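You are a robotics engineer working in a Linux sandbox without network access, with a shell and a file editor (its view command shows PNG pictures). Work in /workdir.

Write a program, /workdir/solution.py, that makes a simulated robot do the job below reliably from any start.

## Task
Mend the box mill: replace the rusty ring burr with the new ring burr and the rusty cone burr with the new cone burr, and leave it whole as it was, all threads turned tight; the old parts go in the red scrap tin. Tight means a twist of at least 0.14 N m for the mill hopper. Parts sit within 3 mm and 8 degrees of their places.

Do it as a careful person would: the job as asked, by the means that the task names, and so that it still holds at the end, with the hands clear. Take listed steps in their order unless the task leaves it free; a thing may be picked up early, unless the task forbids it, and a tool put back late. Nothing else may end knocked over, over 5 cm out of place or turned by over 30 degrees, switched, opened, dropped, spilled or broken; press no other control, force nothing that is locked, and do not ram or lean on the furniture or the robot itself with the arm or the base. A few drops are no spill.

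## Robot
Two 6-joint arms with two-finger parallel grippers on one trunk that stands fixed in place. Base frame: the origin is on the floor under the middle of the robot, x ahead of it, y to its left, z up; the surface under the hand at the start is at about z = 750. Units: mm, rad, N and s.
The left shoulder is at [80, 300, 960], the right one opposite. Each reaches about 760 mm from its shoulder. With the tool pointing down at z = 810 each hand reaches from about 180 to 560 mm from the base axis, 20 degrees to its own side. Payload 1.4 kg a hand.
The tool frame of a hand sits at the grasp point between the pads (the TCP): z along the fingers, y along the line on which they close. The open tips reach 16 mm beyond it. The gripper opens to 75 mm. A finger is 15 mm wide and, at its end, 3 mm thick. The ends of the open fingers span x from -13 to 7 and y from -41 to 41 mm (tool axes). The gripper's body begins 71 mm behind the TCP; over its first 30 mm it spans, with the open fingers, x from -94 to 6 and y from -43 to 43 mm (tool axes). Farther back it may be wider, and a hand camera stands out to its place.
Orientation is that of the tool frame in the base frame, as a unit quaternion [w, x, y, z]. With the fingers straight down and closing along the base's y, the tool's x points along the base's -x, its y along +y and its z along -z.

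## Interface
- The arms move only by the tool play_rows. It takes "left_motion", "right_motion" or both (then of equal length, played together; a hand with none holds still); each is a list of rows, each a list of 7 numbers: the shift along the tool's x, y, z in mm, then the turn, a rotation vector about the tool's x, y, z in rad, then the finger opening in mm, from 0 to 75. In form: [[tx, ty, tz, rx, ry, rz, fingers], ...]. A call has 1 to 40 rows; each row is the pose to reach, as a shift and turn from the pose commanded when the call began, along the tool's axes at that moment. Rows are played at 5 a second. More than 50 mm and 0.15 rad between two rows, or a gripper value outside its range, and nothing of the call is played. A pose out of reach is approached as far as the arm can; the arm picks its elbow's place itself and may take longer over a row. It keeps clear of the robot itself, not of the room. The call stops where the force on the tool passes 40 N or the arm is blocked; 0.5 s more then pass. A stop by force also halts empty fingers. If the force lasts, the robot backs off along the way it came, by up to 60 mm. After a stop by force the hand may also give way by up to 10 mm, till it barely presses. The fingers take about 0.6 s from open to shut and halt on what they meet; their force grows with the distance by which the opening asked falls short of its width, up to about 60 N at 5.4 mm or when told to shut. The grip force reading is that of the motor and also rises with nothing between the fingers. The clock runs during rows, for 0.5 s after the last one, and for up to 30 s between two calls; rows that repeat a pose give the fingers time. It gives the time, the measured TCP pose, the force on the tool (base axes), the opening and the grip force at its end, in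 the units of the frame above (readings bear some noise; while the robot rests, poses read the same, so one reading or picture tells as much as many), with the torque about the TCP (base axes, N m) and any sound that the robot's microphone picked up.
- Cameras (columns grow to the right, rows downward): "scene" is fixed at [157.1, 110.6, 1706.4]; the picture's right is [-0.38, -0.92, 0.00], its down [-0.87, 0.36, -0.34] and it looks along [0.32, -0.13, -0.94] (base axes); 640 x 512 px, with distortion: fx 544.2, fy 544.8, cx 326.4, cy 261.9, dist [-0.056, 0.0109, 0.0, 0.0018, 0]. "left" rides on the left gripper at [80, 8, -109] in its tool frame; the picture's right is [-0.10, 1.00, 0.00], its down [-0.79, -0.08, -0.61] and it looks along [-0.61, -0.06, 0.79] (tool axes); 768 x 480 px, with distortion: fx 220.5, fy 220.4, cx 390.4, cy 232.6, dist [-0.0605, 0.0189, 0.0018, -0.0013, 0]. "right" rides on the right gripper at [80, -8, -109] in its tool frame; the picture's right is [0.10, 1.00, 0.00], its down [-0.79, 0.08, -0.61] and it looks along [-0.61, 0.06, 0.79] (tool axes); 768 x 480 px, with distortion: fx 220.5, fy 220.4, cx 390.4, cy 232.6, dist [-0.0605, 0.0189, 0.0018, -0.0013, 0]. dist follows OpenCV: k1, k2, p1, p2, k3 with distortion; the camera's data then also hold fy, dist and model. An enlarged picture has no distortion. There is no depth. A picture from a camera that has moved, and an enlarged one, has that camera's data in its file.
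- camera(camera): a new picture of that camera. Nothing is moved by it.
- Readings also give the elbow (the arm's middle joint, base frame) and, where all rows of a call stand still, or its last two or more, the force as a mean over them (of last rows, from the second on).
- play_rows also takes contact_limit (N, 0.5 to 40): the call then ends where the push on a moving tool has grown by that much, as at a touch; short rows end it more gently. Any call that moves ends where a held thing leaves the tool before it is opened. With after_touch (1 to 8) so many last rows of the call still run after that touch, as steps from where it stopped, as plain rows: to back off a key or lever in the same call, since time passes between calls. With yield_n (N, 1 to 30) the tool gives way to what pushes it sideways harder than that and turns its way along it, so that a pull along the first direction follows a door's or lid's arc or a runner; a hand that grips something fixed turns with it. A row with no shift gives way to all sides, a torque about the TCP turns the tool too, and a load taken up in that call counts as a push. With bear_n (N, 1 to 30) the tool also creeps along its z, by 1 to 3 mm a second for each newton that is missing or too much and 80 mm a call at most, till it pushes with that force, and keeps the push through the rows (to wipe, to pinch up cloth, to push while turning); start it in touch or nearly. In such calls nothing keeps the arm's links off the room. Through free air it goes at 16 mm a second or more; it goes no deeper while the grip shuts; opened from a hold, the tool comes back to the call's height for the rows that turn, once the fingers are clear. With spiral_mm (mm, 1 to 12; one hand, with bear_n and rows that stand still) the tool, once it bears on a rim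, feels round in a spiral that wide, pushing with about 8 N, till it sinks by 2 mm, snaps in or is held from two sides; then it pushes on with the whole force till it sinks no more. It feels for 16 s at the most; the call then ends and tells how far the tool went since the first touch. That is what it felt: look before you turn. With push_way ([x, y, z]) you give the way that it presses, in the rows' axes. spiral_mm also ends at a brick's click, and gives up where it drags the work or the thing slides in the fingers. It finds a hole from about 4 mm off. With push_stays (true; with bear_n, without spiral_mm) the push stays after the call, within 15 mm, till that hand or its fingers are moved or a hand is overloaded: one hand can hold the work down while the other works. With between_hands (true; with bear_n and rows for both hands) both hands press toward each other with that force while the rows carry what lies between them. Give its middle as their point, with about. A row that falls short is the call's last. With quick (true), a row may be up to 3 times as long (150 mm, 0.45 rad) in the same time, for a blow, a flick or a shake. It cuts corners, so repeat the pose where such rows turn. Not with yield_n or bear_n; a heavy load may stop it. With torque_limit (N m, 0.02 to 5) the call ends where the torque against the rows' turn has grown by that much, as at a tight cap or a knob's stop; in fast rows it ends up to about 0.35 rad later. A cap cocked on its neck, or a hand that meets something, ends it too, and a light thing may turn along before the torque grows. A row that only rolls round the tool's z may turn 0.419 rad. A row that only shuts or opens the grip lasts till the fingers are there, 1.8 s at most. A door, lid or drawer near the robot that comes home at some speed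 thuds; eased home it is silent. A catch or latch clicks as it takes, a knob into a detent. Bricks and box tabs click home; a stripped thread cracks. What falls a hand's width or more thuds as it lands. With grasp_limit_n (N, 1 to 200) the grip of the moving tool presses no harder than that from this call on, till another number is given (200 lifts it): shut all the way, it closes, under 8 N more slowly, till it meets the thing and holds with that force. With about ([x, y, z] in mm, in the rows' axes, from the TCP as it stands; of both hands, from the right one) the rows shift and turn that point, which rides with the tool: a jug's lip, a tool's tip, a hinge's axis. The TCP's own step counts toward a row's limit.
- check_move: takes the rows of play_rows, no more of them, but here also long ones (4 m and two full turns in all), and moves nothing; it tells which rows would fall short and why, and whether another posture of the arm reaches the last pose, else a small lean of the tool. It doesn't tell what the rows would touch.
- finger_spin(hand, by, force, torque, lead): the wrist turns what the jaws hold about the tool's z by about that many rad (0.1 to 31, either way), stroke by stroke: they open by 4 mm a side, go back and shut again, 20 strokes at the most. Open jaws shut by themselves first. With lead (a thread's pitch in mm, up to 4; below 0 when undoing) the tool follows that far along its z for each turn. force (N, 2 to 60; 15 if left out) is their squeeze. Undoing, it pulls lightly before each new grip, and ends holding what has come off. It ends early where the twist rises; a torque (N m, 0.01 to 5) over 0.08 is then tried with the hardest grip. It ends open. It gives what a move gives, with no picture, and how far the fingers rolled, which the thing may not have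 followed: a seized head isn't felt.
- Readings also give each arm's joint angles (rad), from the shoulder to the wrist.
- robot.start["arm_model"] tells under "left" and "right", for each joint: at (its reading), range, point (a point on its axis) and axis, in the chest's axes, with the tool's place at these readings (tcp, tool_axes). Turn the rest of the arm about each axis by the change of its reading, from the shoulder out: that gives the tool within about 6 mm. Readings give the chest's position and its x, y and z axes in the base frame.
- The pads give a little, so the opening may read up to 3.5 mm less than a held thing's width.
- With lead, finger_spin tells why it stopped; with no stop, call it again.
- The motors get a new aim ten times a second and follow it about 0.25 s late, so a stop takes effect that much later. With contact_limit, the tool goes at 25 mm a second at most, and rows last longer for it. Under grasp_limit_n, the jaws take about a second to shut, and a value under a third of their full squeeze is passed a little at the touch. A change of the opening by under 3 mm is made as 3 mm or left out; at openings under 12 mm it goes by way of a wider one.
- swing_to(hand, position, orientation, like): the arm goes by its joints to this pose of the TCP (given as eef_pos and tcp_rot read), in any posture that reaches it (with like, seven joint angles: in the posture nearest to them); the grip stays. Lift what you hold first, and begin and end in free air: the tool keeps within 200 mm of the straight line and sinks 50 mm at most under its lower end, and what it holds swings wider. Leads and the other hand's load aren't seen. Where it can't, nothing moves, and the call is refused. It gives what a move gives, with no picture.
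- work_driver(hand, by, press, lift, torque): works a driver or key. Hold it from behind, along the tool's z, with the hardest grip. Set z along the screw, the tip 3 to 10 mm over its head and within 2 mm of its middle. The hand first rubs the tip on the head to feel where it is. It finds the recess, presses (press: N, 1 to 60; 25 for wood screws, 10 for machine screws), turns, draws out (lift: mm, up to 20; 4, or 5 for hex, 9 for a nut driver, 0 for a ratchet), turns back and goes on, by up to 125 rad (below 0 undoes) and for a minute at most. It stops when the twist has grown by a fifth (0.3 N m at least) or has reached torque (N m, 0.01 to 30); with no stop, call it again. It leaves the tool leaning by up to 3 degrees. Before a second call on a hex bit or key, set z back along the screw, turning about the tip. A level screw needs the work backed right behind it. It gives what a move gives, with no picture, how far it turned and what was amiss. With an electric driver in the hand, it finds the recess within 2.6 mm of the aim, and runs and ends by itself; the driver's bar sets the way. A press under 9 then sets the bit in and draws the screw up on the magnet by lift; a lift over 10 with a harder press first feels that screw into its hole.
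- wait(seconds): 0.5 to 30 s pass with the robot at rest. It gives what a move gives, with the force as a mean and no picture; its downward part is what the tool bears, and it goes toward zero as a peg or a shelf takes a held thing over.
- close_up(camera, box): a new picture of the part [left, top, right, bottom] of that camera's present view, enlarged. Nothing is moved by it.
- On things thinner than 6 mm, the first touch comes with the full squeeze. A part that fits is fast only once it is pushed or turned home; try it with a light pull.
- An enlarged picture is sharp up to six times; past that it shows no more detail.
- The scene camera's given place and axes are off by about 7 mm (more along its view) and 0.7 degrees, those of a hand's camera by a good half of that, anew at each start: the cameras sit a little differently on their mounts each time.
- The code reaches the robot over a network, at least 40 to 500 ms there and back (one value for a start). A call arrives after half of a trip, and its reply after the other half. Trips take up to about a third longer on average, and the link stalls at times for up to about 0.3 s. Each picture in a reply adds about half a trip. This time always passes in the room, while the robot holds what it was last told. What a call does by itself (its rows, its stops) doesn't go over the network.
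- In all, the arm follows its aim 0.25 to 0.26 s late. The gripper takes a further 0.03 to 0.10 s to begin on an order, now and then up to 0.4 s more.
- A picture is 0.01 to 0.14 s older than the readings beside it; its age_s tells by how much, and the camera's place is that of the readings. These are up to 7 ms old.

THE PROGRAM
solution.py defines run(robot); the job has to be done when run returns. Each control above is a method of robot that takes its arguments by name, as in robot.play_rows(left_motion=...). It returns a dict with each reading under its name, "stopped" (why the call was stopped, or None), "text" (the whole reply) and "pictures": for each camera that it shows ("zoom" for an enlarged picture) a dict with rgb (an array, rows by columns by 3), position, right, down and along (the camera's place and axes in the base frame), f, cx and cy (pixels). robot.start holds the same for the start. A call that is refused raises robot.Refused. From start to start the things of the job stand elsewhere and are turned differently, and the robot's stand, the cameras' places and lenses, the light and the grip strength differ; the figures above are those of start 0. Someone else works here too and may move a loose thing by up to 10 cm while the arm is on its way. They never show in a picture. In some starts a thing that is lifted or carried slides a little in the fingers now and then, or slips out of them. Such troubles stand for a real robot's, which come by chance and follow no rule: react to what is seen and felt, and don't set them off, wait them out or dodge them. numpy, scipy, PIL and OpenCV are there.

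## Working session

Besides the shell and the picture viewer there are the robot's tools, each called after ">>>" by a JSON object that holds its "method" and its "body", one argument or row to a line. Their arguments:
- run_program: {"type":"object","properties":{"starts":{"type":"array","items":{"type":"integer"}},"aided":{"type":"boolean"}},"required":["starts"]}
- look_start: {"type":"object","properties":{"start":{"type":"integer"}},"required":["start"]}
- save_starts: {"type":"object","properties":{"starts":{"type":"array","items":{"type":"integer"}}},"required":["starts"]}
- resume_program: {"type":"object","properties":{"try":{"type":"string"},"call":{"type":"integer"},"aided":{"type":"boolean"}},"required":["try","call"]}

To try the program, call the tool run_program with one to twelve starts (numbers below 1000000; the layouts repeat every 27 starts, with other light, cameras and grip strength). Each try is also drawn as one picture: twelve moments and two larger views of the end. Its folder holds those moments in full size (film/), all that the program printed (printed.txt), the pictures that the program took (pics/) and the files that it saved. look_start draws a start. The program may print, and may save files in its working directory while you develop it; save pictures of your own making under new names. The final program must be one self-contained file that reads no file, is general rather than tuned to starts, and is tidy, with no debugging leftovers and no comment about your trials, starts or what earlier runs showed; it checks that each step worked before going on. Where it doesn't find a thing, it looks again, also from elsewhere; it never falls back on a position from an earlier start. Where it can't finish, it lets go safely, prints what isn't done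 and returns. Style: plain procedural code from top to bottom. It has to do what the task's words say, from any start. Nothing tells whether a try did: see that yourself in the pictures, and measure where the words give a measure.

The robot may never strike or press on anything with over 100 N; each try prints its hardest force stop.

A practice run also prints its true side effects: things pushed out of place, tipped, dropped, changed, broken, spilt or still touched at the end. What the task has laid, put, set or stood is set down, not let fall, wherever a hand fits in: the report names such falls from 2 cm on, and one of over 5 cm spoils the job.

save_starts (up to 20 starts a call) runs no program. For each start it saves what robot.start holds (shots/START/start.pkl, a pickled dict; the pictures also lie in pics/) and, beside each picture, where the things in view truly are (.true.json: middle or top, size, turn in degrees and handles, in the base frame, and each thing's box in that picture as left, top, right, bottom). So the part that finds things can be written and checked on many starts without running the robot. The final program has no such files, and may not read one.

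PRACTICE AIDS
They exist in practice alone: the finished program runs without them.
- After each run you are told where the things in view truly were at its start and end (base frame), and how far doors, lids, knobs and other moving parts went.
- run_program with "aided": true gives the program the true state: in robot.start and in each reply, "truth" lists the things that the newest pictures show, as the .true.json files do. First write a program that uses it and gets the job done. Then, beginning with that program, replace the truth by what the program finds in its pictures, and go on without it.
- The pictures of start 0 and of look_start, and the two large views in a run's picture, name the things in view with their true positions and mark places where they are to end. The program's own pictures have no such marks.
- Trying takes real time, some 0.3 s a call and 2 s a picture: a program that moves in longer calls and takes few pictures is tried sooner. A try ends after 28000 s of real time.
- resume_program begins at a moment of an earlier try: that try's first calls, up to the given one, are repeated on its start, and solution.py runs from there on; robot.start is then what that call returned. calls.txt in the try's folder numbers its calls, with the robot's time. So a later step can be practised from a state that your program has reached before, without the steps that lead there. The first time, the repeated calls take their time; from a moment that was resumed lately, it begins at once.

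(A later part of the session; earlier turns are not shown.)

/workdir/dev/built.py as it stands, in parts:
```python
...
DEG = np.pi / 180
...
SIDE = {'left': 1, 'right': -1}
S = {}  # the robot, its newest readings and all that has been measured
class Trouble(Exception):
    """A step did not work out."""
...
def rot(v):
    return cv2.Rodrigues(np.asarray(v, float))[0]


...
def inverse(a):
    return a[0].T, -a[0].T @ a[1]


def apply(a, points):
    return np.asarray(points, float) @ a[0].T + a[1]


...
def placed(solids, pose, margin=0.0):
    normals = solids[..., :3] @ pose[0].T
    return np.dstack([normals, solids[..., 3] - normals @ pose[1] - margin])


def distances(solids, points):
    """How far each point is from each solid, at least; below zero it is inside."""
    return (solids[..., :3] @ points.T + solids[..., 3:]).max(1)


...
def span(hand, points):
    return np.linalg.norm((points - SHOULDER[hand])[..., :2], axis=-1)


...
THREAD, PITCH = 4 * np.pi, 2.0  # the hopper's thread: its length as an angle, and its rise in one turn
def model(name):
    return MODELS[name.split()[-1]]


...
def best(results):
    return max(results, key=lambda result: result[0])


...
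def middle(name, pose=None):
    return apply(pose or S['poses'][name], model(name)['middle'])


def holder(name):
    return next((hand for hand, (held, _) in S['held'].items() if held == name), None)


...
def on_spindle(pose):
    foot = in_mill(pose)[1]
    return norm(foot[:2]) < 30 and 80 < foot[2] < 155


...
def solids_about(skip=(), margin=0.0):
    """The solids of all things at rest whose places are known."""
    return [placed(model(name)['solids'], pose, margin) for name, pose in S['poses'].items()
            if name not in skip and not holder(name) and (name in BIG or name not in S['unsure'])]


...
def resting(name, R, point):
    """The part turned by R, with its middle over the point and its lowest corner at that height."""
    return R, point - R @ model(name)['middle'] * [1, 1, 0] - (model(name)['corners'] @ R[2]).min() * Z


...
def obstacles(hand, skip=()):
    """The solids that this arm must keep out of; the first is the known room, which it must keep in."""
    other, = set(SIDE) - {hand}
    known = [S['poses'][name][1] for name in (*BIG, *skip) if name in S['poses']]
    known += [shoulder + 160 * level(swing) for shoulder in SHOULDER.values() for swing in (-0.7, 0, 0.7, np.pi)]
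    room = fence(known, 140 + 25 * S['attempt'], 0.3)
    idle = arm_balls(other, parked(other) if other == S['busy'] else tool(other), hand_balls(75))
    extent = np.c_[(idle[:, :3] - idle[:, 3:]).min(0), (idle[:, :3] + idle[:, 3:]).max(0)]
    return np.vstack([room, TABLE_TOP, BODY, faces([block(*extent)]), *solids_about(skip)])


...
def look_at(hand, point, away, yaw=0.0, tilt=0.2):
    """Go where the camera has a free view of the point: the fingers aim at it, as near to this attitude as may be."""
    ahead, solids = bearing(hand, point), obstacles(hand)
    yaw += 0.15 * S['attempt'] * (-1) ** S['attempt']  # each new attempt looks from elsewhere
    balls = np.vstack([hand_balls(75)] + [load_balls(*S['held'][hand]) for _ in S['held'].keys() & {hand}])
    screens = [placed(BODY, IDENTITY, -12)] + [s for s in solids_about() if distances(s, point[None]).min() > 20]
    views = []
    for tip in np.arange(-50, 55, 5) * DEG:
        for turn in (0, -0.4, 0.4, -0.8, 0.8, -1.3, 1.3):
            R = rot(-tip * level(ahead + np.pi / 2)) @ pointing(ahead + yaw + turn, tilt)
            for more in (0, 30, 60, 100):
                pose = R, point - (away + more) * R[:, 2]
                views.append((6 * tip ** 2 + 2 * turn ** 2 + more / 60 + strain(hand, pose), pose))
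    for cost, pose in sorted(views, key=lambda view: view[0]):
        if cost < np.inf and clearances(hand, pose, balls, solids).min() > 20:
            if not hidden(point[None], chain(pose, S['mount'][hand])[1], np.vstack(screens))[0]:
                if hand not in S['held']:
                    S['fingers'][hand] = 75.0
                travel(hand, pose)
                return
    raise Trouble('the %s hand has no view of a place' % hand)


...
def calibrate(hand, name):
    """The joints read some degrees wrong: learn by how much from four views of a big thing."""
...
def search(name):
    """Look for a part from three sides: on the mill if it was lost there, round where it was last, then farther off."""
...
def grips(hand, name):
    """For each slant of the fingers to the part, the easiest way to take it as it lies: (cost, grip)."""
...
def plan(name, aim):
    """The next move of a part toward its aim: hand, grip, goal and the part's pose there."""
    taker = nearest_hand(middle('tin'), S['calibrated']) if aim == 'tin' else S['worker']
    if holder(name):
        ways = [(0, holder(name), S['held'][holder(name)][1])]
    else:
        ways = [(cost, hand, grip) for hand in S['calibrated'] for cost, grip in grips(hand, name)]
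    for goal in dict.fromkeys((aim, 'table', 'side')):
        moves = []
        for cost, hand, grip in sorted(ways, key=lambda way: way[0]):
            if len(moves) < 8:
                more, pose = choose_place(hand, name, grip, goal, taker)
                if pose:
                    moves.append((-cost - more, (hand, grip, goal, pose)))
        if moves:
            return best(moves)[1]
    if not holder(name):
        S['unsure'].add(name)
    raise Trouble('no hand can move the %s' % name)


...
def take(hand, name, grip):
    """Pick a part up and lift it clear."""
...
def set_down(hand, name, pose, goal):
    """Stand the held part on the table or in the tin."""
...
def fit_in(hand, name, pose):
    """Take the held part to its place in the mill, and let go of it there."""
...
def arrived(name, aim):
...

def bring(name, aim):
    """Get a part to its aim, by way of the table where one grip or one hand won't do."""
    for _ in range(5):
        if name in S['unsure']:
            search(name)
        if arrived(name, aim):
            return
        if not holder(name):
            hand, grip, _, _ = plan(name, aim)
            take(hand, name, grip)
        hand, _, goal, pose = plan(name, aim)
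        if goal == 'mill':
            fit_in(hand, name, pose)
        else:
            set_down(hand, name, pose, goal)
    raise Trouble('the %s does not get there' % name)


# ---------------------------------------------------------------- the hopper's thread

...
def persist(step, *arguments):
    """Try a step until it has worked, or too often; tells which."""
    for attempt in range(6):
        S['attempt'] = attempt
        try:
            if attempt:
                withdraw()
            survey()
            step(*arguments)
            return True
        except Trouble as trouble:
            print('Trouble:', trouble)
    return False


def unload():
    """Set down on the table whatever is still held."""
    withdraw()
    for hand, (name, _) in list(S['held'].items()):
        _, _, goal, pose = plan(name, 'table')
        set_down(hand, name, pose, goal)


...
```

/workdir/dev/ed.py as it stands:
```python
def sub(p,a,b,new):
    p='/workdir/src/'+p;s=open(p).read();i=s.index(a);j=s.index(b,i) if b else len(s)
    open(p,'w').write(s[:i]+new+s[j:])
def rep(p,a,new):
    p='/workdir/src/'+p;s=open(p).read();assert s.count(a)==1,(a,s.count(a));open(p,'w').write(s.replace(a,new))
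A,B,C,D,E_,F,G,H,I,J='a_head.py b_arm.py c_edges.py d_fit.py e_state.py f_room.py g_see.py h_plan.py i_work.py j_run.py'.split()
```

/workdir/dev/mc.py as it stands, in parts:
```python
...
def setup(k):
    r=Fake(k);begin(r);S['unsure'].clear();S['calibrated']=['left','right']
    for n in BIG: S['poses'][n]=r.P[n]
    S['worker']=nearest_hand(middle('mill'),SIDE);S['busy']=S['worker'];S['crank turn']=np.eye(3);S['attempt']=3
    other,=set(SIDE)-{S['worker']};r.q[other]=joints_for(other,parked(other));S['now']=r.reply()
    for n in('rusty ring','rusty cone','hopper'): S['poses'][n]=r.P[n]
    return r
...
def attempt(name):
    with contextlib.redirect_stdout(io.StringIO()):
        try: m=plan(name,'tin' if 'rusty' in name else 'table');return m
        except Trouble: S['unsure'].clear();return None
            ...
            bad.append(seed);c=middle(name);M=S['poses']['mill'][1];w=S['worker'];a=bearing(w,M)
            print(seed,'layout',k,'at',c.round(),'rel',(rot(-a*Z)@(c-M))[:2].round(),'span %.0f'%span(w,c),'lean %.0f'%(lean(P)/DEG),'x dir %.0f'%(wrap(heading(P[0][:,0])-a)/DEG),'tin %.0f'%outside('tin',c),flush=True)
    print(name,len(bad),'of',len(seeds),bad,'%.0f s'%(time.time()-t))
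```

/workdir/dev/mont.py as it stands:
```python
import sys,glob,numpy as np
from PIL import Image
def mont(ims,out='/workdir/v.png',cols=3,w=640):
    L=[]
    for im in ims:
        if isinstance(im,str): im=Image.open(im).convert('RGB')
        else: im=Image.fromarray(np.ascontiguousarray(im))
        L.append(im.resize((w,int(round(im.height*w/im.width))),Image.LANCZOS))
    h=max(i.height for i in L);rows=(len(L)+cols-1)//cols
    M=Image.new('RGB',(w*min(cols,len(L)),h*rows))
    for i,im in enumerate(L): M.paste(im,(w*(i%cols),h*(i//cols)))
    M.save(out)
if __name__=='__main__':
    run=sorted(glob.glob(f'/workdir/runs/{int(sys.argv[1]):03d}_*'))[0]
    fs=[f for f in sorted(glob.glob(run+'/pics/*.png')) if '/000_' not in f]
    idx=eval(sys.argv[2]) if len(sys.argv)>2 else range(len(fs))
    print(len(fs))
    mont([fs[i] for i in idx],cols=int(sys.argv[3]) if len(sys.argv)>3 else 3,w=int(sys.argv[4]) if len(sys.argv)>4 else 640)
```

View /workdir/runs/044_start197/film.png

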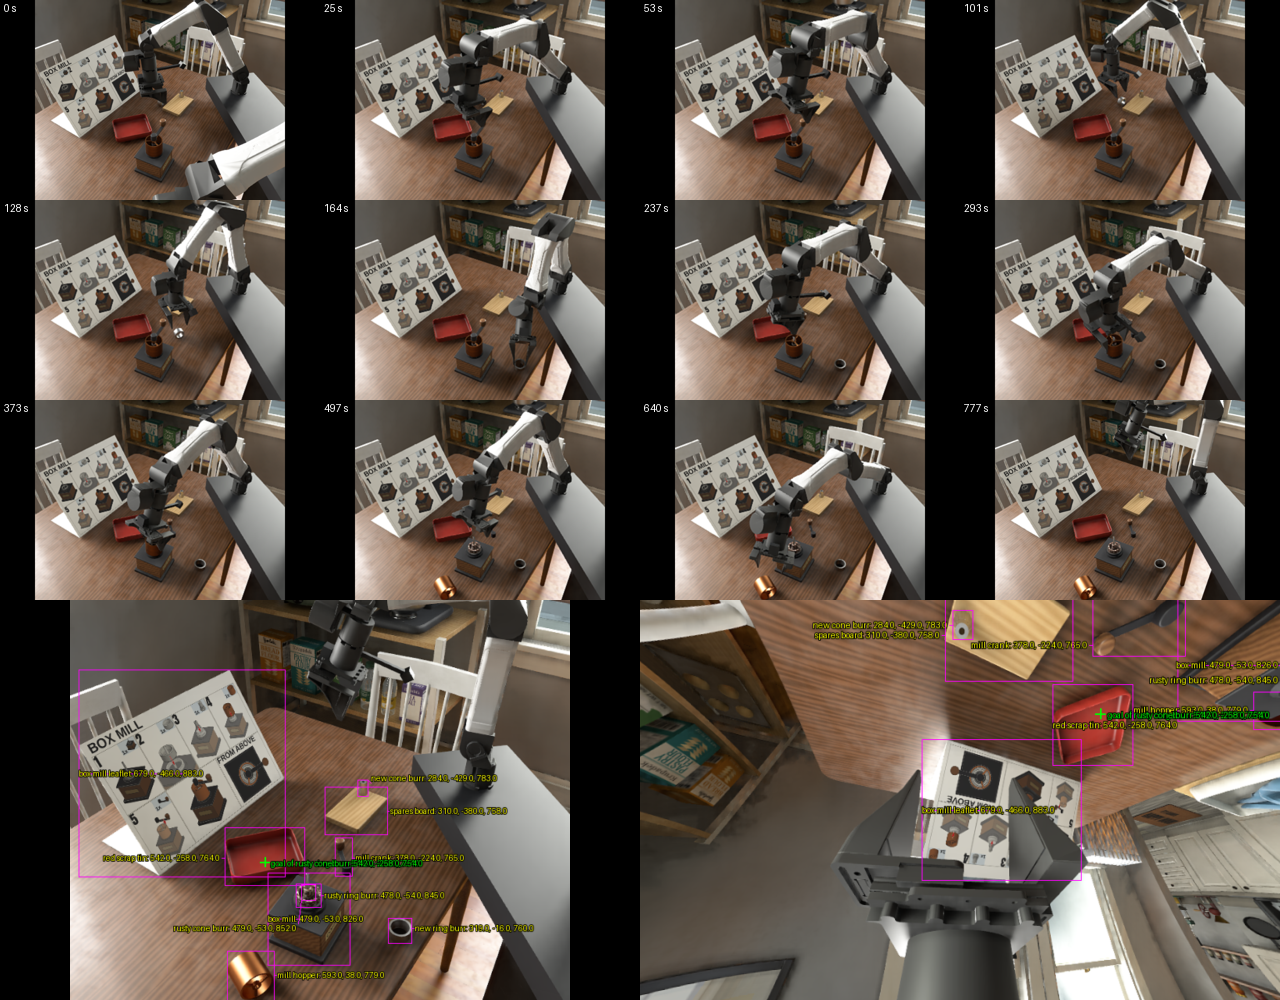

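View /workdir/runs/044_start214/film.png

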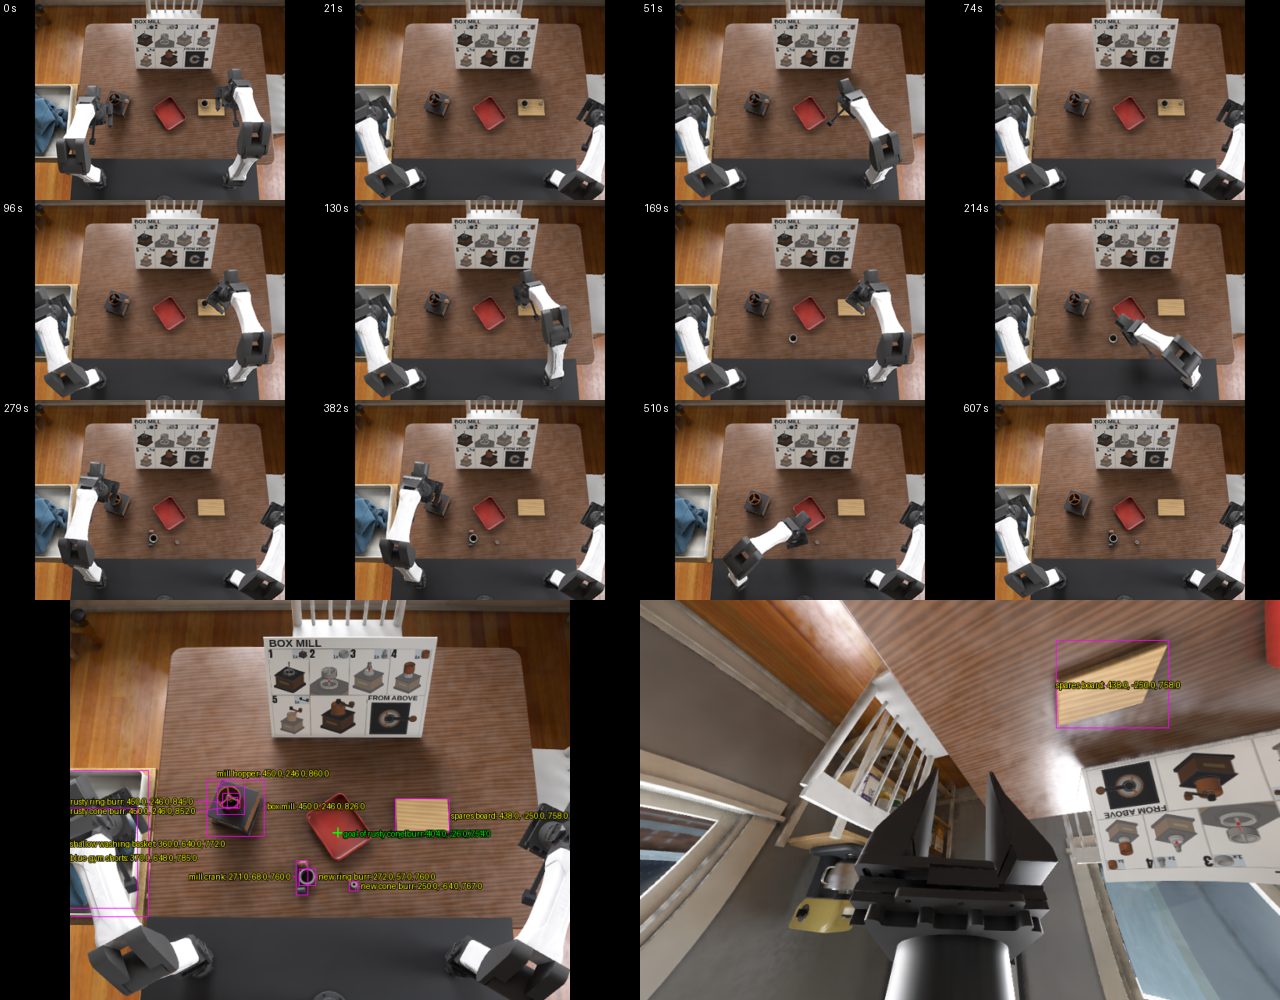

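```bash
cd /workdir; python3 - <<'E'
import sys;sys.path.insert(0,'dev')
from mont import mont
a='runs/044_start214/pics/%03d_zoom.png';b='runs/044_start197/pics/%03d_zoom.png'
mont([a%k for k in(161,165,169,175,177,178,180,183,194,195,216,219)]+[b%k for k in(326,327,334,339,344,346)],cols=4,w=400)
E
sed -n 118,200p runs/044_start214/calls.txt | tr '\n' ';' ; echo; sed -n 255,330p runs/044_start197/calls.txt | tr '\n' ';'; cat dev/harness.py; cat dev/sol_drop.py; cat dev/mc2.py | head -50
```

```text
118 208.9 s play_rows;119 210.4 s play_rows;120 212.1 s play_rows;121 213.6 s play_rows;122 213.7 s close_up;123 220.5 s play_rows;124 223.6 s play_rows;125 223.8 s close_up;126 226.5 s play_rows;127 227.4 s play_rows;128 228.2 s play_rows;129 229.5 s play_rows;130 230.9 s play_rows;131 232.2 s play_rows;132 233.4 s play_rows;133 236.2 s play_rows;134 236.4 s close_up;135 240.3 s play_rows;136 240.5 s close_up;137 244.6 s play_rows;138 244.8 s close_up;139 247.7 s play_rows;140 247.9 s close_up;141 279.4 s play_rows;142 279.6 s close_up;143 279.9 s close_up;144 281.7 s play_rows;145 281.9 s close_up;146 282.3 s close_up;147 284.0 s play_rows;148 284.2 s close_up;149 284.6 s close_up;150 288.1 s play_rows;151 288.2 s close_up;152 288.6 s close_up;153 292.4 s play_rows;154 292.5 s close_up;155 296.8 s play_rows;156 297.0 s close_up;157 302.1 s play_rows;158 302.3 s close_up;159 335.4 s play_rows;160 335.6 s close_up;161 336.1 s close_up;162 337.8 s play_rows;163 337.9 s close_up;164 338.3 s close_up;165 340.0 s play_rows;166 340.1 s close_up;167 340.5 s close_up;168 343.2 s play_rows;169 343.4 s close_up;170 346.9 s play_rows;171 347.0 s close_up;172 350.0 s play_rows;173 350.1 s close_up;174 382.3 s play_rows;175 382.4 s close_up;176 382.8 s close_up;177 384.6 s play_rows;178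 384.8 s close_up;179 385.2 s close_up;180 387.0 s play_rows;181 387.2 s close_up;182 387.6 s close_up;183 389.4 s play_rows;184 389.6 s close_up;185 390.0 s close_up;186 392.9 s play_rows;187 393.0 s close_up;188 398.4 s play_rows;189 399.2 s play_rows;190 399.4 s close_up;191 405.0 s play_rows;192 407.1 s play_rows;193 407.2 s close_up;194 441.8 s play_rows;195 441.9 s close_up;196 442.3 s close_up;197 448.5 s play_rows;198 453.9 s play_rows;199 455.3 s play_rows;200 455.5 s close_up;
255 379.6 s close_up;256 382.9 s play_rows;257 384.1 s play_rows;258 387.0 s play_rows;259 387.1 s close_up;260 390.6 s play_rows;261 390.7 s close_up;262 391.9 s wait;263 392.1 s close_up;264 393.3 s wait;265 393.4 s close_up;266 394.6 s wait;267 398.6 s play_rows;268 398.8 s close_up;269 400.0 s wait;270 400.1 s close_up;271 403.0 s play_rows;272 403.1 s close_up;273 422.6 s play_rows;274 422.7 s close_up;275 426.8 s play_rows;276 426.9 s close_up;277 428.1 s wait;278 428.2 s close_up;279 429.4 s wait;280 429.6 s close_up;281 430.8 s wait;282 435.9 s play_rows;283 436.0 s close_up;284 437.3 s wait;285 437.4 s close_up;286 438.6 s wait;287 438.7 s close_up;288 440.0 s wait;289 461.3 s play_rows;290 461.4 s close_up;291 461.9 s close_up;292 463.5 s play_rows;293 463.6 s close_up;294 464.0 s close_up;295 467.4 s play_rows;296 467.5 s close_up;297 468.8 s wait;298 468.9 s close_up;299 470.1 s wait;300 470.2 s close_up;301 471.4 s wait;302 475.4 s play_rows;303 475.5 s close_up;304 478.4 s play_rows;305 478.5 s close_up;306 497.5 s play_rows;307 497.6 s close_up;308 498.8 s wait;309 499.1 s close_up;310 500.3 s wait;311 500.4 s close_up;312 501.6 s wait;313 501.9 s close_up;314 503.1 s wait;315 503.3 s close_up;316 504.5 s wait;317 504.6 s close_up;318 505.9 s wait;319 509.0 s play_rows;320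 509.2 s close_up;321 513.3 s play_rows;322 513.5 s close_up;323 514.7 s wait;324 514.8 s close_up;325 516.0 s wait;326 516.2 s close_up;327 517.4 s wait;328 522.6 s play_rows;329 522.8 s close_up;330 543.7 s play_rows;import pickle,sys,time,numpy as np
np.set_printoptions(precision=2,suppress=True,linewidth=200)
class Logged:
    def __init__(s,robot,quiet=True):
        s.r=robot;s.start=robot.start;s.Refused=robot.Refused;s.n=0
        s.f=open('log.pkl','wb');pickle.dump(('start',{},robot.start),s.f);s.truth={}
        s.note(robot.start)
        if quiet: sys.stdout=open('out.txt','w',buffering=1)
    def note(s,r):
        for t in r.get('truth',[]):
            if 'centre' in t: s.truth[t['name']]=t
    def __getattr__(s,name):
        def f(**k):
            s.n+=1
            r=getattr(s.r,name)(**k);s.note(r)
            r2=dict(r);r2['pictures']={c:{a:b for a,b in p.items() if a!='rgb'} for c,p in r.get('pictures',{}).items()}
            pickle.dump((name,k,r2),s.f);s.f.flush()
            ex=[l for l in r['text'].split('\n') if not l.startswith(('left_','right_','chest','time_s','left joints','right joints','taken','truth')) and 'an f, cx' not in l]
            if ex and name!='check_move': print(f'   [{s.n}] {name}>',' | '.join(ex)[:400])
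            return r
        return f
# practice only: lets parts fall on purpose, to exercise the recovery
import sys; sys.path.insert(0,'/workdir/dev')
import numpy as np, core
from core import S
from harness import Logged
CHANCE={'new ring':.35,'new cone':.35,'crank':.85,'hopper':.6,'rusty cone':.85,'rusty ring':.85}
def run(robot):
    rng=np.random.default_rng(int(robot.start['pictures']['left']['rgb'].sum()));play=core.play;due={};seen=set()
    def hooked(hand,moves,**o):
        if hand in S['held'] and not o:
            name=S['held'][hand][0];key=(name,S.get('step'))
            if key not in seen:
                seen.add(key);p=CHANCE[name] if len([k for k in seen if k[0]==name])==1 else .25
                if rng.random()<p: due[name]=S['now']['time_s']+rng.uniform(.4,7)
            if name in due and S['now']['time_s']+.2*len(moves)+.5>due[name]:
                i=int(np.clip((due.pop(name)-S['now']['time_s'])/.2,0,len(moves)-1));w=min(75.,core.opening(hand)+14)
                rows=[[*map(float,m),0.] for m in moves[:i]]+[[*map(float,moves[min(i+k,len(moves)-1)]),w] for k in range(3)]
                core.act('play_rows',**{hand+'_motion':rows});core.dbg('FORCED DROP',name,core.tool(hand)[1])
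                core.act('wait',seconds=1.)
                try: return play(hand,np.zeros((2,6)))
                finally: t=core.true(name) or {};core.dbg('   fell',name,t.get('centre'),t.get('tilt'))
        return play(hand,moves,**o)
    core.play=hooked;persist=core.persist
    def p2(*a): S['step']=S['robot'].n;return persist(*a)
    core.persist=p2
    core.run(Logged(robot))
from mc import *
name=sys.argv[1].replace('_',' ')
for seed in eval(sys.argv[2]):
    k,P=draw(name,seed);w=S['worker'];G=grips(w,name)
    # why: count candidates by reach and by solid
    solids=obstacles(w,[name]);balls=hand_balls(model(name)['gape']);reach=0;best_=(-99,None)
    for spins,point,depth,extra in approaches(name):
        for slant in range(-175,185,5):
            for R in P[0]@spins@pointing(0,slant*DEG):
                if R[2,2]<-.5 and abs(R[2,1])<.45:
                    T=R,apply(P,point)-depth*R[:,2]
                    if strain(w,T)<np.inf and strain(w,shifted(T,40*Z))<np.inf:
                        reach+=1;c=np.minimum(clearances(w,T,balls,solids),clearances(w,shifted(T,40*Z),balls,solids))
                        if c.min()>best_[0]: best_=(c.min(),c.argmin(),np.round(np.arccos(-R[2,2])/DEG),extra)
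    print(seed,'grips',len(G),'reachable',reach,'best clearance',best_,flush=True)
```

View /workdir/v.png

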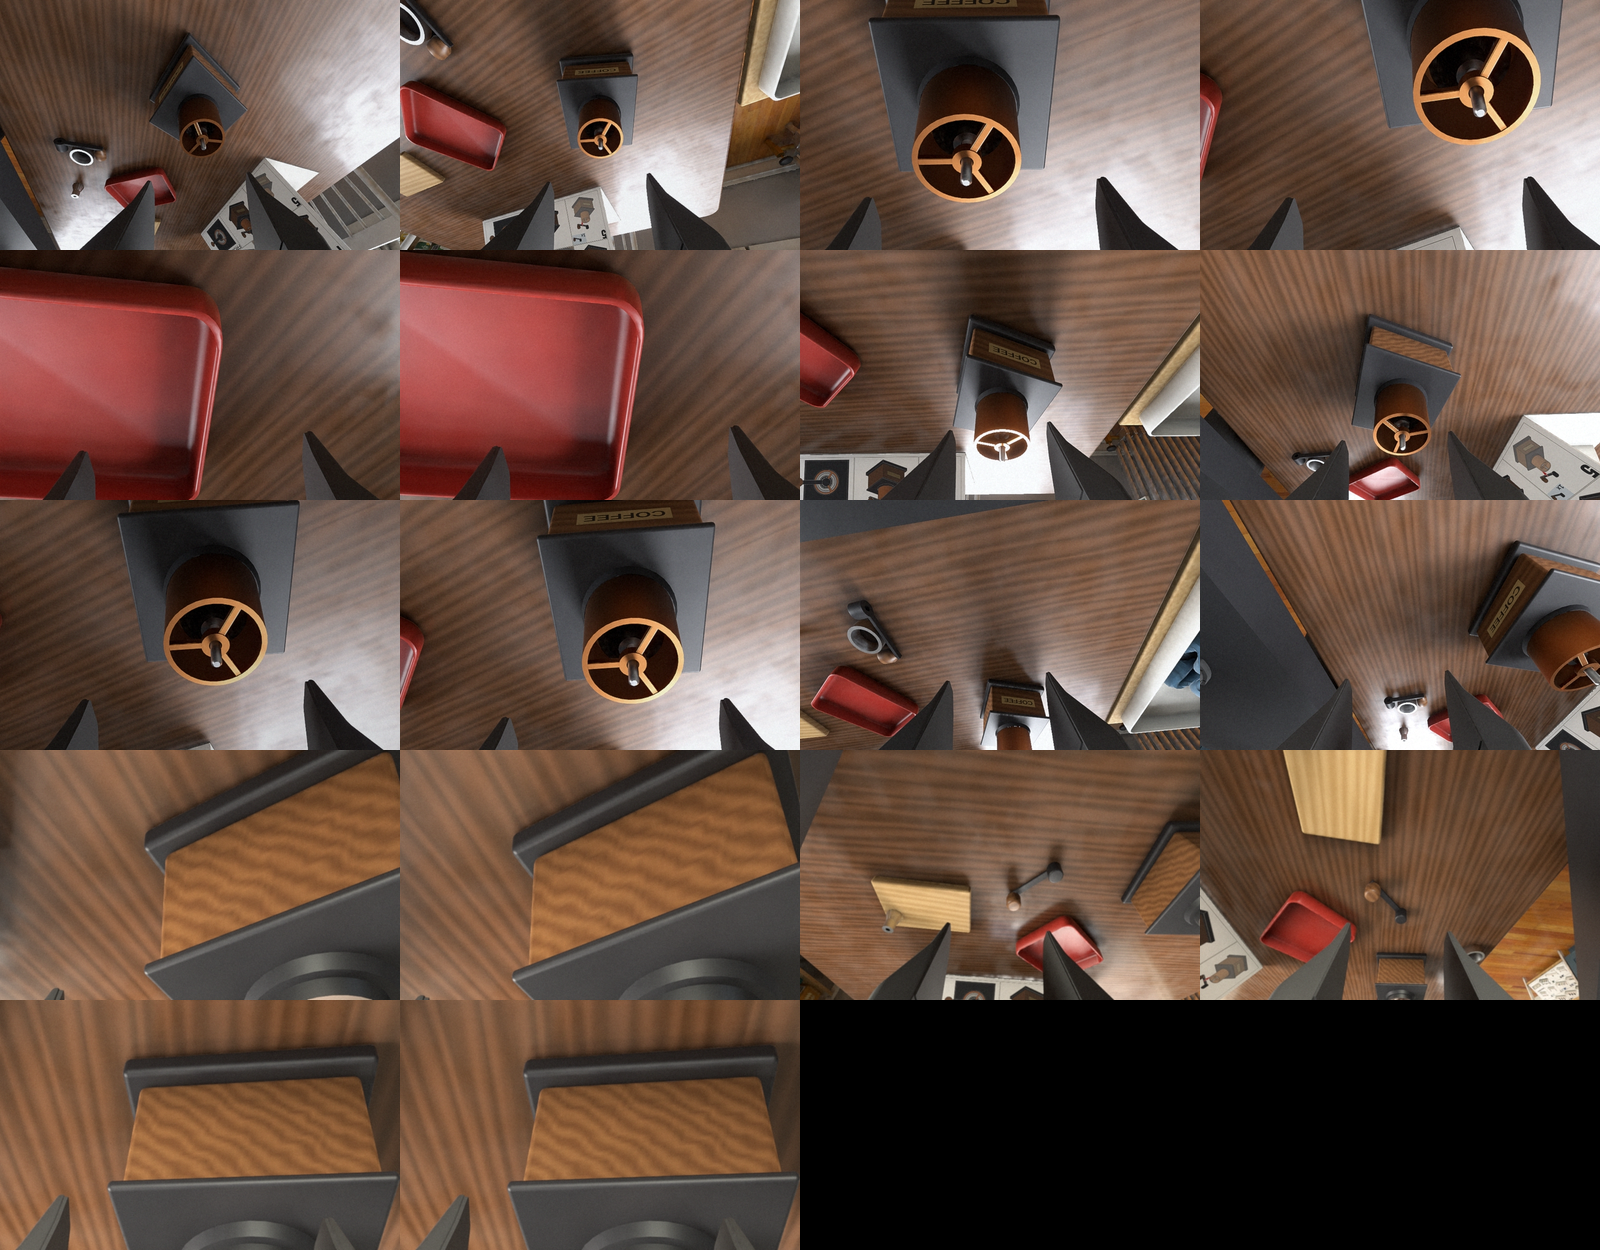

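```bash
cd /workdir; python3 - <<'E'
import sys;sys.path.insert(0,'dev')
from mont import mont
a='runs/044_start214/pics/%03d_zoom.png';b='runs/044_start197/pics/%03d_zoom.png'
mont([a%k for k in(226,227,231,235,248,252,257,261,278,283,285,287)]+[b%k for k in(393,394,396,397,453,455,510,512)],cols=4,w=400)
E
cd dev; cat > c1.py <<'E'
from mc import *
def show(name):
    for h in SIDE:
        G=grips(h,name);print(' ',h,'span %.0f'%span(h,middle(name)),'grips',len(G),[(round(c,1),inverse(g)[1].round(),round(np.arccos(-g[0][2,2])/DEG)) for c,g in sorted(G,key=lambda w:w[0])[:4]])
    m=attempt(name);print('  plan',m and (m[0],m[2],m[3][1].round()))
for yaw in range(0,360,30):
    setup(8);S['poses'].pop('hopper');S['thread']=THREAD
    S['poses']['hopper']=resting('hopper',rot(yaw*DEG*Z)@rot(90*DEG*Y),np.array([593,38,750.]));print('hopper',yaw);show('hopper')
setup(25);S['poses']['new ring']=np.eye(3),np.array([272,57,750.]);S['poses']['new cone']=np.eye(3),np.array([250,-64,750.])
R=rot(5*DEG*Z)@rot(92*DEG*X);P=R,np.array([271,68,760.])-R@[34,0,15];S['poses']['crank']=P;print('crank',P[1],distances(solids_about(['crank','mill','tin','board','hopper','rusty ring','rusty cone'])[0],apply(P,model('crank')['corners'])).min());show('crank');show('new ring')
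E
python3 c1.py
```

```text
hopper 0
  left span 594 grips 7 [(np.float64(1.6), array([-7.,  1., 22.]), 135), (np.float64(1.7), array([-8.,  1., 23.]), 130), (np.float64(1.7), array([-6.,  1., 21.]), 140), (np.float64(1.8), array([-8.,  3., 23.]), 125)]
  right span 631 grips 3 [(np.float64(1.8), array([-6.,  1., 21.]), 140), (np.float64(2.6), array([-6.,  1., 21.]), 145), (np.float64(2.7), array([-7.,  0., 22.]), 135)]
  plan ('left', 'side', array([324., -19., 787.]))
hopper 30
  left span 594 grips 2 [(np.float64(2.1), array([-9.,  3., 26.]), 105), (np.float64(3.0), array([-9.,  3., 26.]), 110)]
  right span 631 grips 0 []
  plan ('left', 'side', array([324., -19., 779.]))
hopper 60
  left span 594 grips 7 [(np.float64(1.8), array([-9.,  3., 32.]), 70), (np.float64(1.9), array([-9.,  3., 32.]), 75), (np.float64(2.0), array([-9.,  3., 33.]), 65), (np.float64(2.1), array([-9.,  3., 30.]), 85)]
  right span 631 grips 0 []
  plan ('left', 'table', array([345.,   6., 759.]))
hopper 90
  left span 594 grips 19 [(np.float64(1.0), array([-8.,  1., 35.]), 55), (np.float64(1.0), array([-8.,  1., 35.]), 50), (np.float64(1.1), array([-7.,  1., 36.]), 45), (np.float64(1.2), array([-6.,  1., 37.]), 40)]
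  right span 631 grips 1 [(np.float64(2.9), array([-8.,  3., 24.]), 120)]
  plan ('left', 'table', array([ 357., -177.,  755.]))
hopper 120
  left span 594 grips 7 [(np.float64(0.5), array([-8.,  0., 35.]), 55), (np.float64(0.5), array([-8.,  0., 35.]), 50), (np.float64(0.6), array([-7.,  0., 36.]), 45), (np.float64(0.8), array([-6.,  0., 37.]), 40)]
  right span 631 grips 0 []
  plan ('left', 'table', array([340.,   0., 750.]))
hopper 150
  left span 594 grips 6 [(np.float64(0.5), array([-9.,  0., 34.]), 60), (np.float64(0.5), array([-8.,  0., 35.]), 55), (np.float64(0.6), array([-8.,  0., 35.]), 50), (np.float64(0.7), array([-7.,  0., 36.]), 45)]
  right span 631 grips 2 [(np.float64(3.1), array([-6.,  1., 37.]), 35), (np.float64(4.4), array([-7.,  1., 36.]), 45)]
  plan ('left', 'table', array([343.,   3., 755.]))
hopper 180
  left span 594 grips 8 [(np.float64(1.1), array([-8., -1., 35.]), 50), (np.float64(1.1), array([-8., -1., 35.]), 55), (np.float64(1.2), array([-7., -1., 36.]), 45), (np.float64(1.2), array([-9., -2., 34.]), 60)]
  right span 631 grips 4 [(np.float64(1.6), array([-6., -1., 37.]), 40), (np.float64(1.8), array([-8.,  0., 35.]), 50), (np.float64(2.7), array([-5., -2., 37.]), 35), (np.float64(3.3), array([-7.,  0., 36.]), 45)]
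  plan ('right', 'table', array([ 320., -120.,  750.]))
hopper 210
  left span 594 grips 3 [(np.float64(2.3), array([-9., -3., 32.]), 75), (np.float64(3.3), array([-9., -3., 31.]), 80), (np.float64(4.5), array([-9., -3., 32.]), 70)]
  right span 631 grips 0 []
  plan ('left', 'table', array([344.,   7., 759.]))
hopper 240
  left span 594 grips 6 [(np.float64(2.0), array([-9., -3., 26.]), 110), (np.float64(2.0), array([-9., -3., 25.]), 115), (np.float64(2.0), array([-9., -3., 28.]), 95), (np.float64(2.3), array([-9., -3., 26.]), 105)]
  right span 631 grips 0 []
  plan ('left', 'side', array([356., -19., 787.]))
hopper 270
  left span 594 grips 18 [(np.float64(1.0), array([-8., -1., 23.]), 130), (np.float64(1.0), array([-8., -1., 23.]), 125), (np.float64(1.1), array([-7., -1., 22.]), 135), (np.float64(1.2), array([-6., -1., 21.]), 140)]
  right span 631 grips 1 [(np.float64(4.3), array([-9., -3., 33.]), 65)]
  plan ('right', 'table', array([ 357., -193.,  759.]))
hopper 300
  left span 594 grips 7 [(np.float64(0.5), array([-8., -0., 23.]), 125), (np.float64(0.5), array([-8.,  0., 23.]), 130), (np.float64(0.6), array([-7., -0., 22.]), 135), (np.float64(0.8), array([-6., -0., 21.]), 140)]
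  right span 631 grips 0 []
  plan ('left', 'side', array([324., -19., 788.]))
hopper 330
  left span 594 grips 6 [(np.float64(0.5), array([-8.,  0., 23.]), 125), (np.float64(0.5), array([-9.,  0., 24.]), 120), (np.float64(0.6), array([-8.,  0., 23.]), 130), (np.float64(0.7), array([-7.,  0., 22.]), 135)]
  right span 631 grips 2 [(np.float64(3.0), array([-6., -1., 21.]), 145), (np.float64(6.1), array([-7., -3., 23.]), 130)]
  plan ('left', 'side', array([324., -19., 788.]))
crank [235.82  79.97 760.52] 1.3369267533236666
  left span 307 grips 0 []
  right span 426 grips 0 []
  plan None
  left span 322 grips 21 [(np.float64(2.1), array([ 1.,  0., 27.]), 5), (np.float64(2.1), array([ 2.,  0., 27.]), 10), (np.float64(2.1), array([ 3.,  0., 27.]), 15), (np.float64(2.2), array([ 0.,  0., 28.]), 0)]
  right span 415 grips 19 [(np.float64(2.1), array([ 1.,  0., 27.]), 5), (np.float64(2.1), array([ 2.,  0., 27.]), 10), (np.float64(2.1), array([ 0.,  0., 28.]), 0), (np.float64(2.3), array([ 3.,  0., 27.]), 15)]
  plan ('left', 'table', array([440., 400., 750.]))
```

View /workdir/v.png

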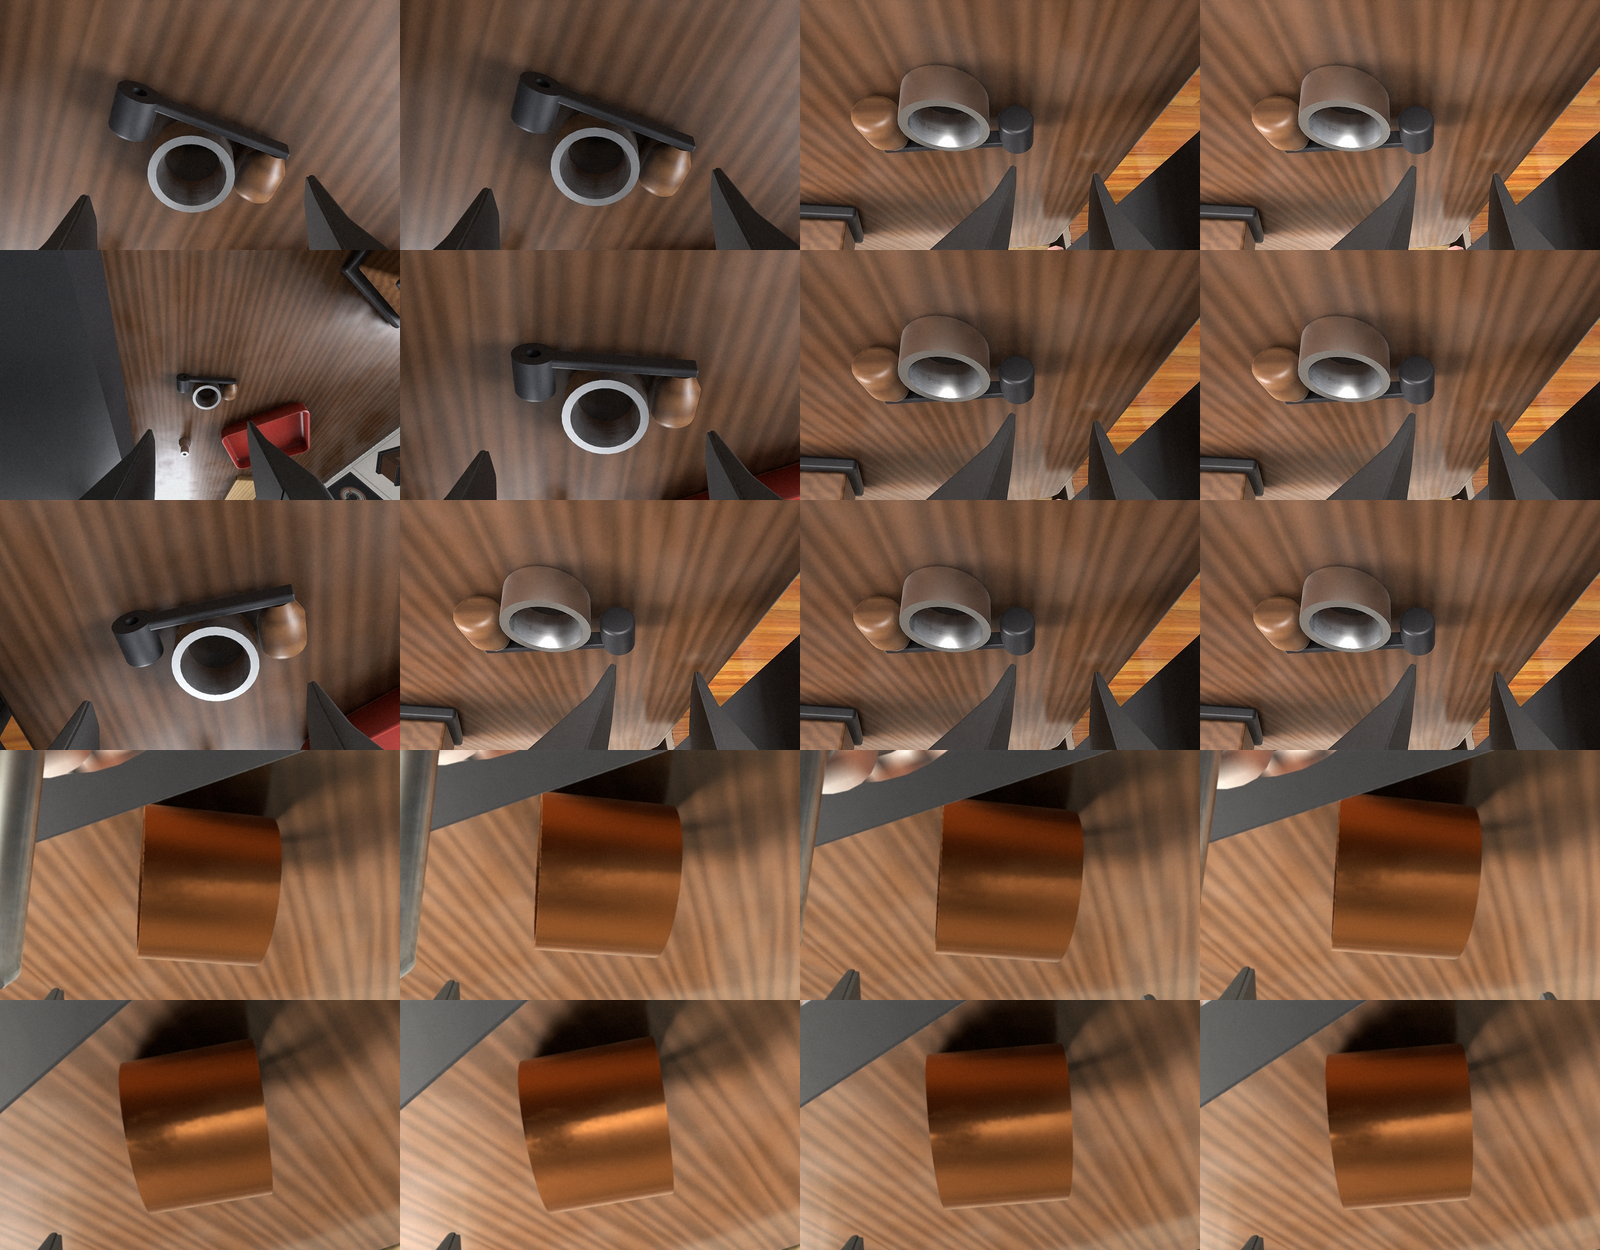

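```bash
cd /workdir; rm -rf src_044; cp -r src src_044; cd dev; python3 - <<'E'
from ed import *
rep(H,'''    """The next move of a part toward its aim: hand, grip, goal and the part's pose there."""
''','''    """The next move of a part toward its aim: hand, grip, goal and the part's pose there; or None."""
''')
rep(H,'''        ways = [(cost, hand, grip) for hand in S['calibrated'] for cost, grip in grips(hand, name)]
''','''        ways = [(cost + 4 * (hand not in S['calibrated']), hand, grip)
                for hand in SIDE for cost, grip in grips(hand, name)]
''')
rep(H,'''            return best(moves)[1]
    if not holder(name):
        S['unsure'].add(name)
    raise Trouble('no hand can move the %s' % name)
''','''            return best(moves)[1]
    return None
''')
sub(I,'def bring(name, aim):','# ---------------------------------------------------------------- the hopper','''def advance(name, aim):
    """Do the next thing that brings a part nearer to its aim: calibrate a hand, take the part, or leave it."""
    move = plan(name, aim)
    if not move:
        if not holder(name):
            S['unsure'].add(name)
        raise Trouble('no hand can move the %s' % name)
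    hand, grip, goal, pose = move
    if hand not in S['calibrated']:
        calibrate(hand, min(('mill', 'board'), key=lambda big: span(hand, middle(big))))
    elif not holder(name):
        take(hand, name, grip)
    elif goal == 'mill':
        fit_in(hand, name, pose)
    else:
        set_down(hand, name, pose, goal)


def in_the_way(name):
    """Another part that has to be set aside first: one in a hand or, after two failures, one right beside this."""
    others = [other for other in ('new ring', 'new cone', 'hopper', 'crank') if other not in {name} | S['unsure']]
    if S['held'] or S['attempt'] < 2:
        return next(filter(holder, others), None)
    corners = apply(S['poses'][name], model(name)['corners'])
    for other in others:
        pose = S['poses'][other]
        near = distances(placed(model(other)['solids'], pose), corners).min() < 20
        if near and not on_spindle(pose) and plan(other, 'table'):
            return other
    return None


def bring(name, aim):
    """Get a part to its aim, by way of the table where one grip or one hand won't do."""
    for _ in range(14):
        if name in S['unsure']:
            search(name)
        if arrived(name, aim):
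            return
        other = in_the_way(name)
        if other:
            advance(other, 'table')
        else:
            advance(name, aim)
    raise Trouble('the %s does not get there' % name)


''')
rep(J,'''    for hand, (name, _) in list(S['held'].items()):
        _, _, goal, pose = plan(name, 'table')
        set_down(hand, name, pose, goal)
''','''    for name, _ in list(S['held'].values()):
        advance(name, 'table')
''')
rep(J,'for attempt in range(6):','for attempt in range(8):')
rep(F,"140 + 25 * S['attempt'], 0.3)","140 + 25 * min(S['attempt'], 5), 0.3)")
rep(F,"yaw += 0.15 * S['attempt'] * (-1) ** S['attempt']","yaw += 0.15 * (S['attempt'] % 6) * (-1) ** S['attempt']")
E
python3 build.py; grep -n "attempt" ../src/*.py
```

```text
unused local leaflet_edges eye
1870 lines; longest 120 ; >130: 0
../src/f_room.py:46:    room = fence(known, 140 + 25 * min(S['attempt'], 5), 0.3)
../src/f_room.py:122:    yaw += 0.15 * (S['attempt'] % 6) * (-1) ** S['attempt']  # each new attempt looks from elsewhere
../src/i_work.py:197:    if S['held'] or S['attempt'] < 2:
../src/j_run.py:10:             attempt=0,  # how often the present step has failed
../src/j_run.py:87:    for attempt in range(8):
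../src/j_run.py:88:        S['attempt'] = attempt
../src/j_run.py:90:            if attempt:
```

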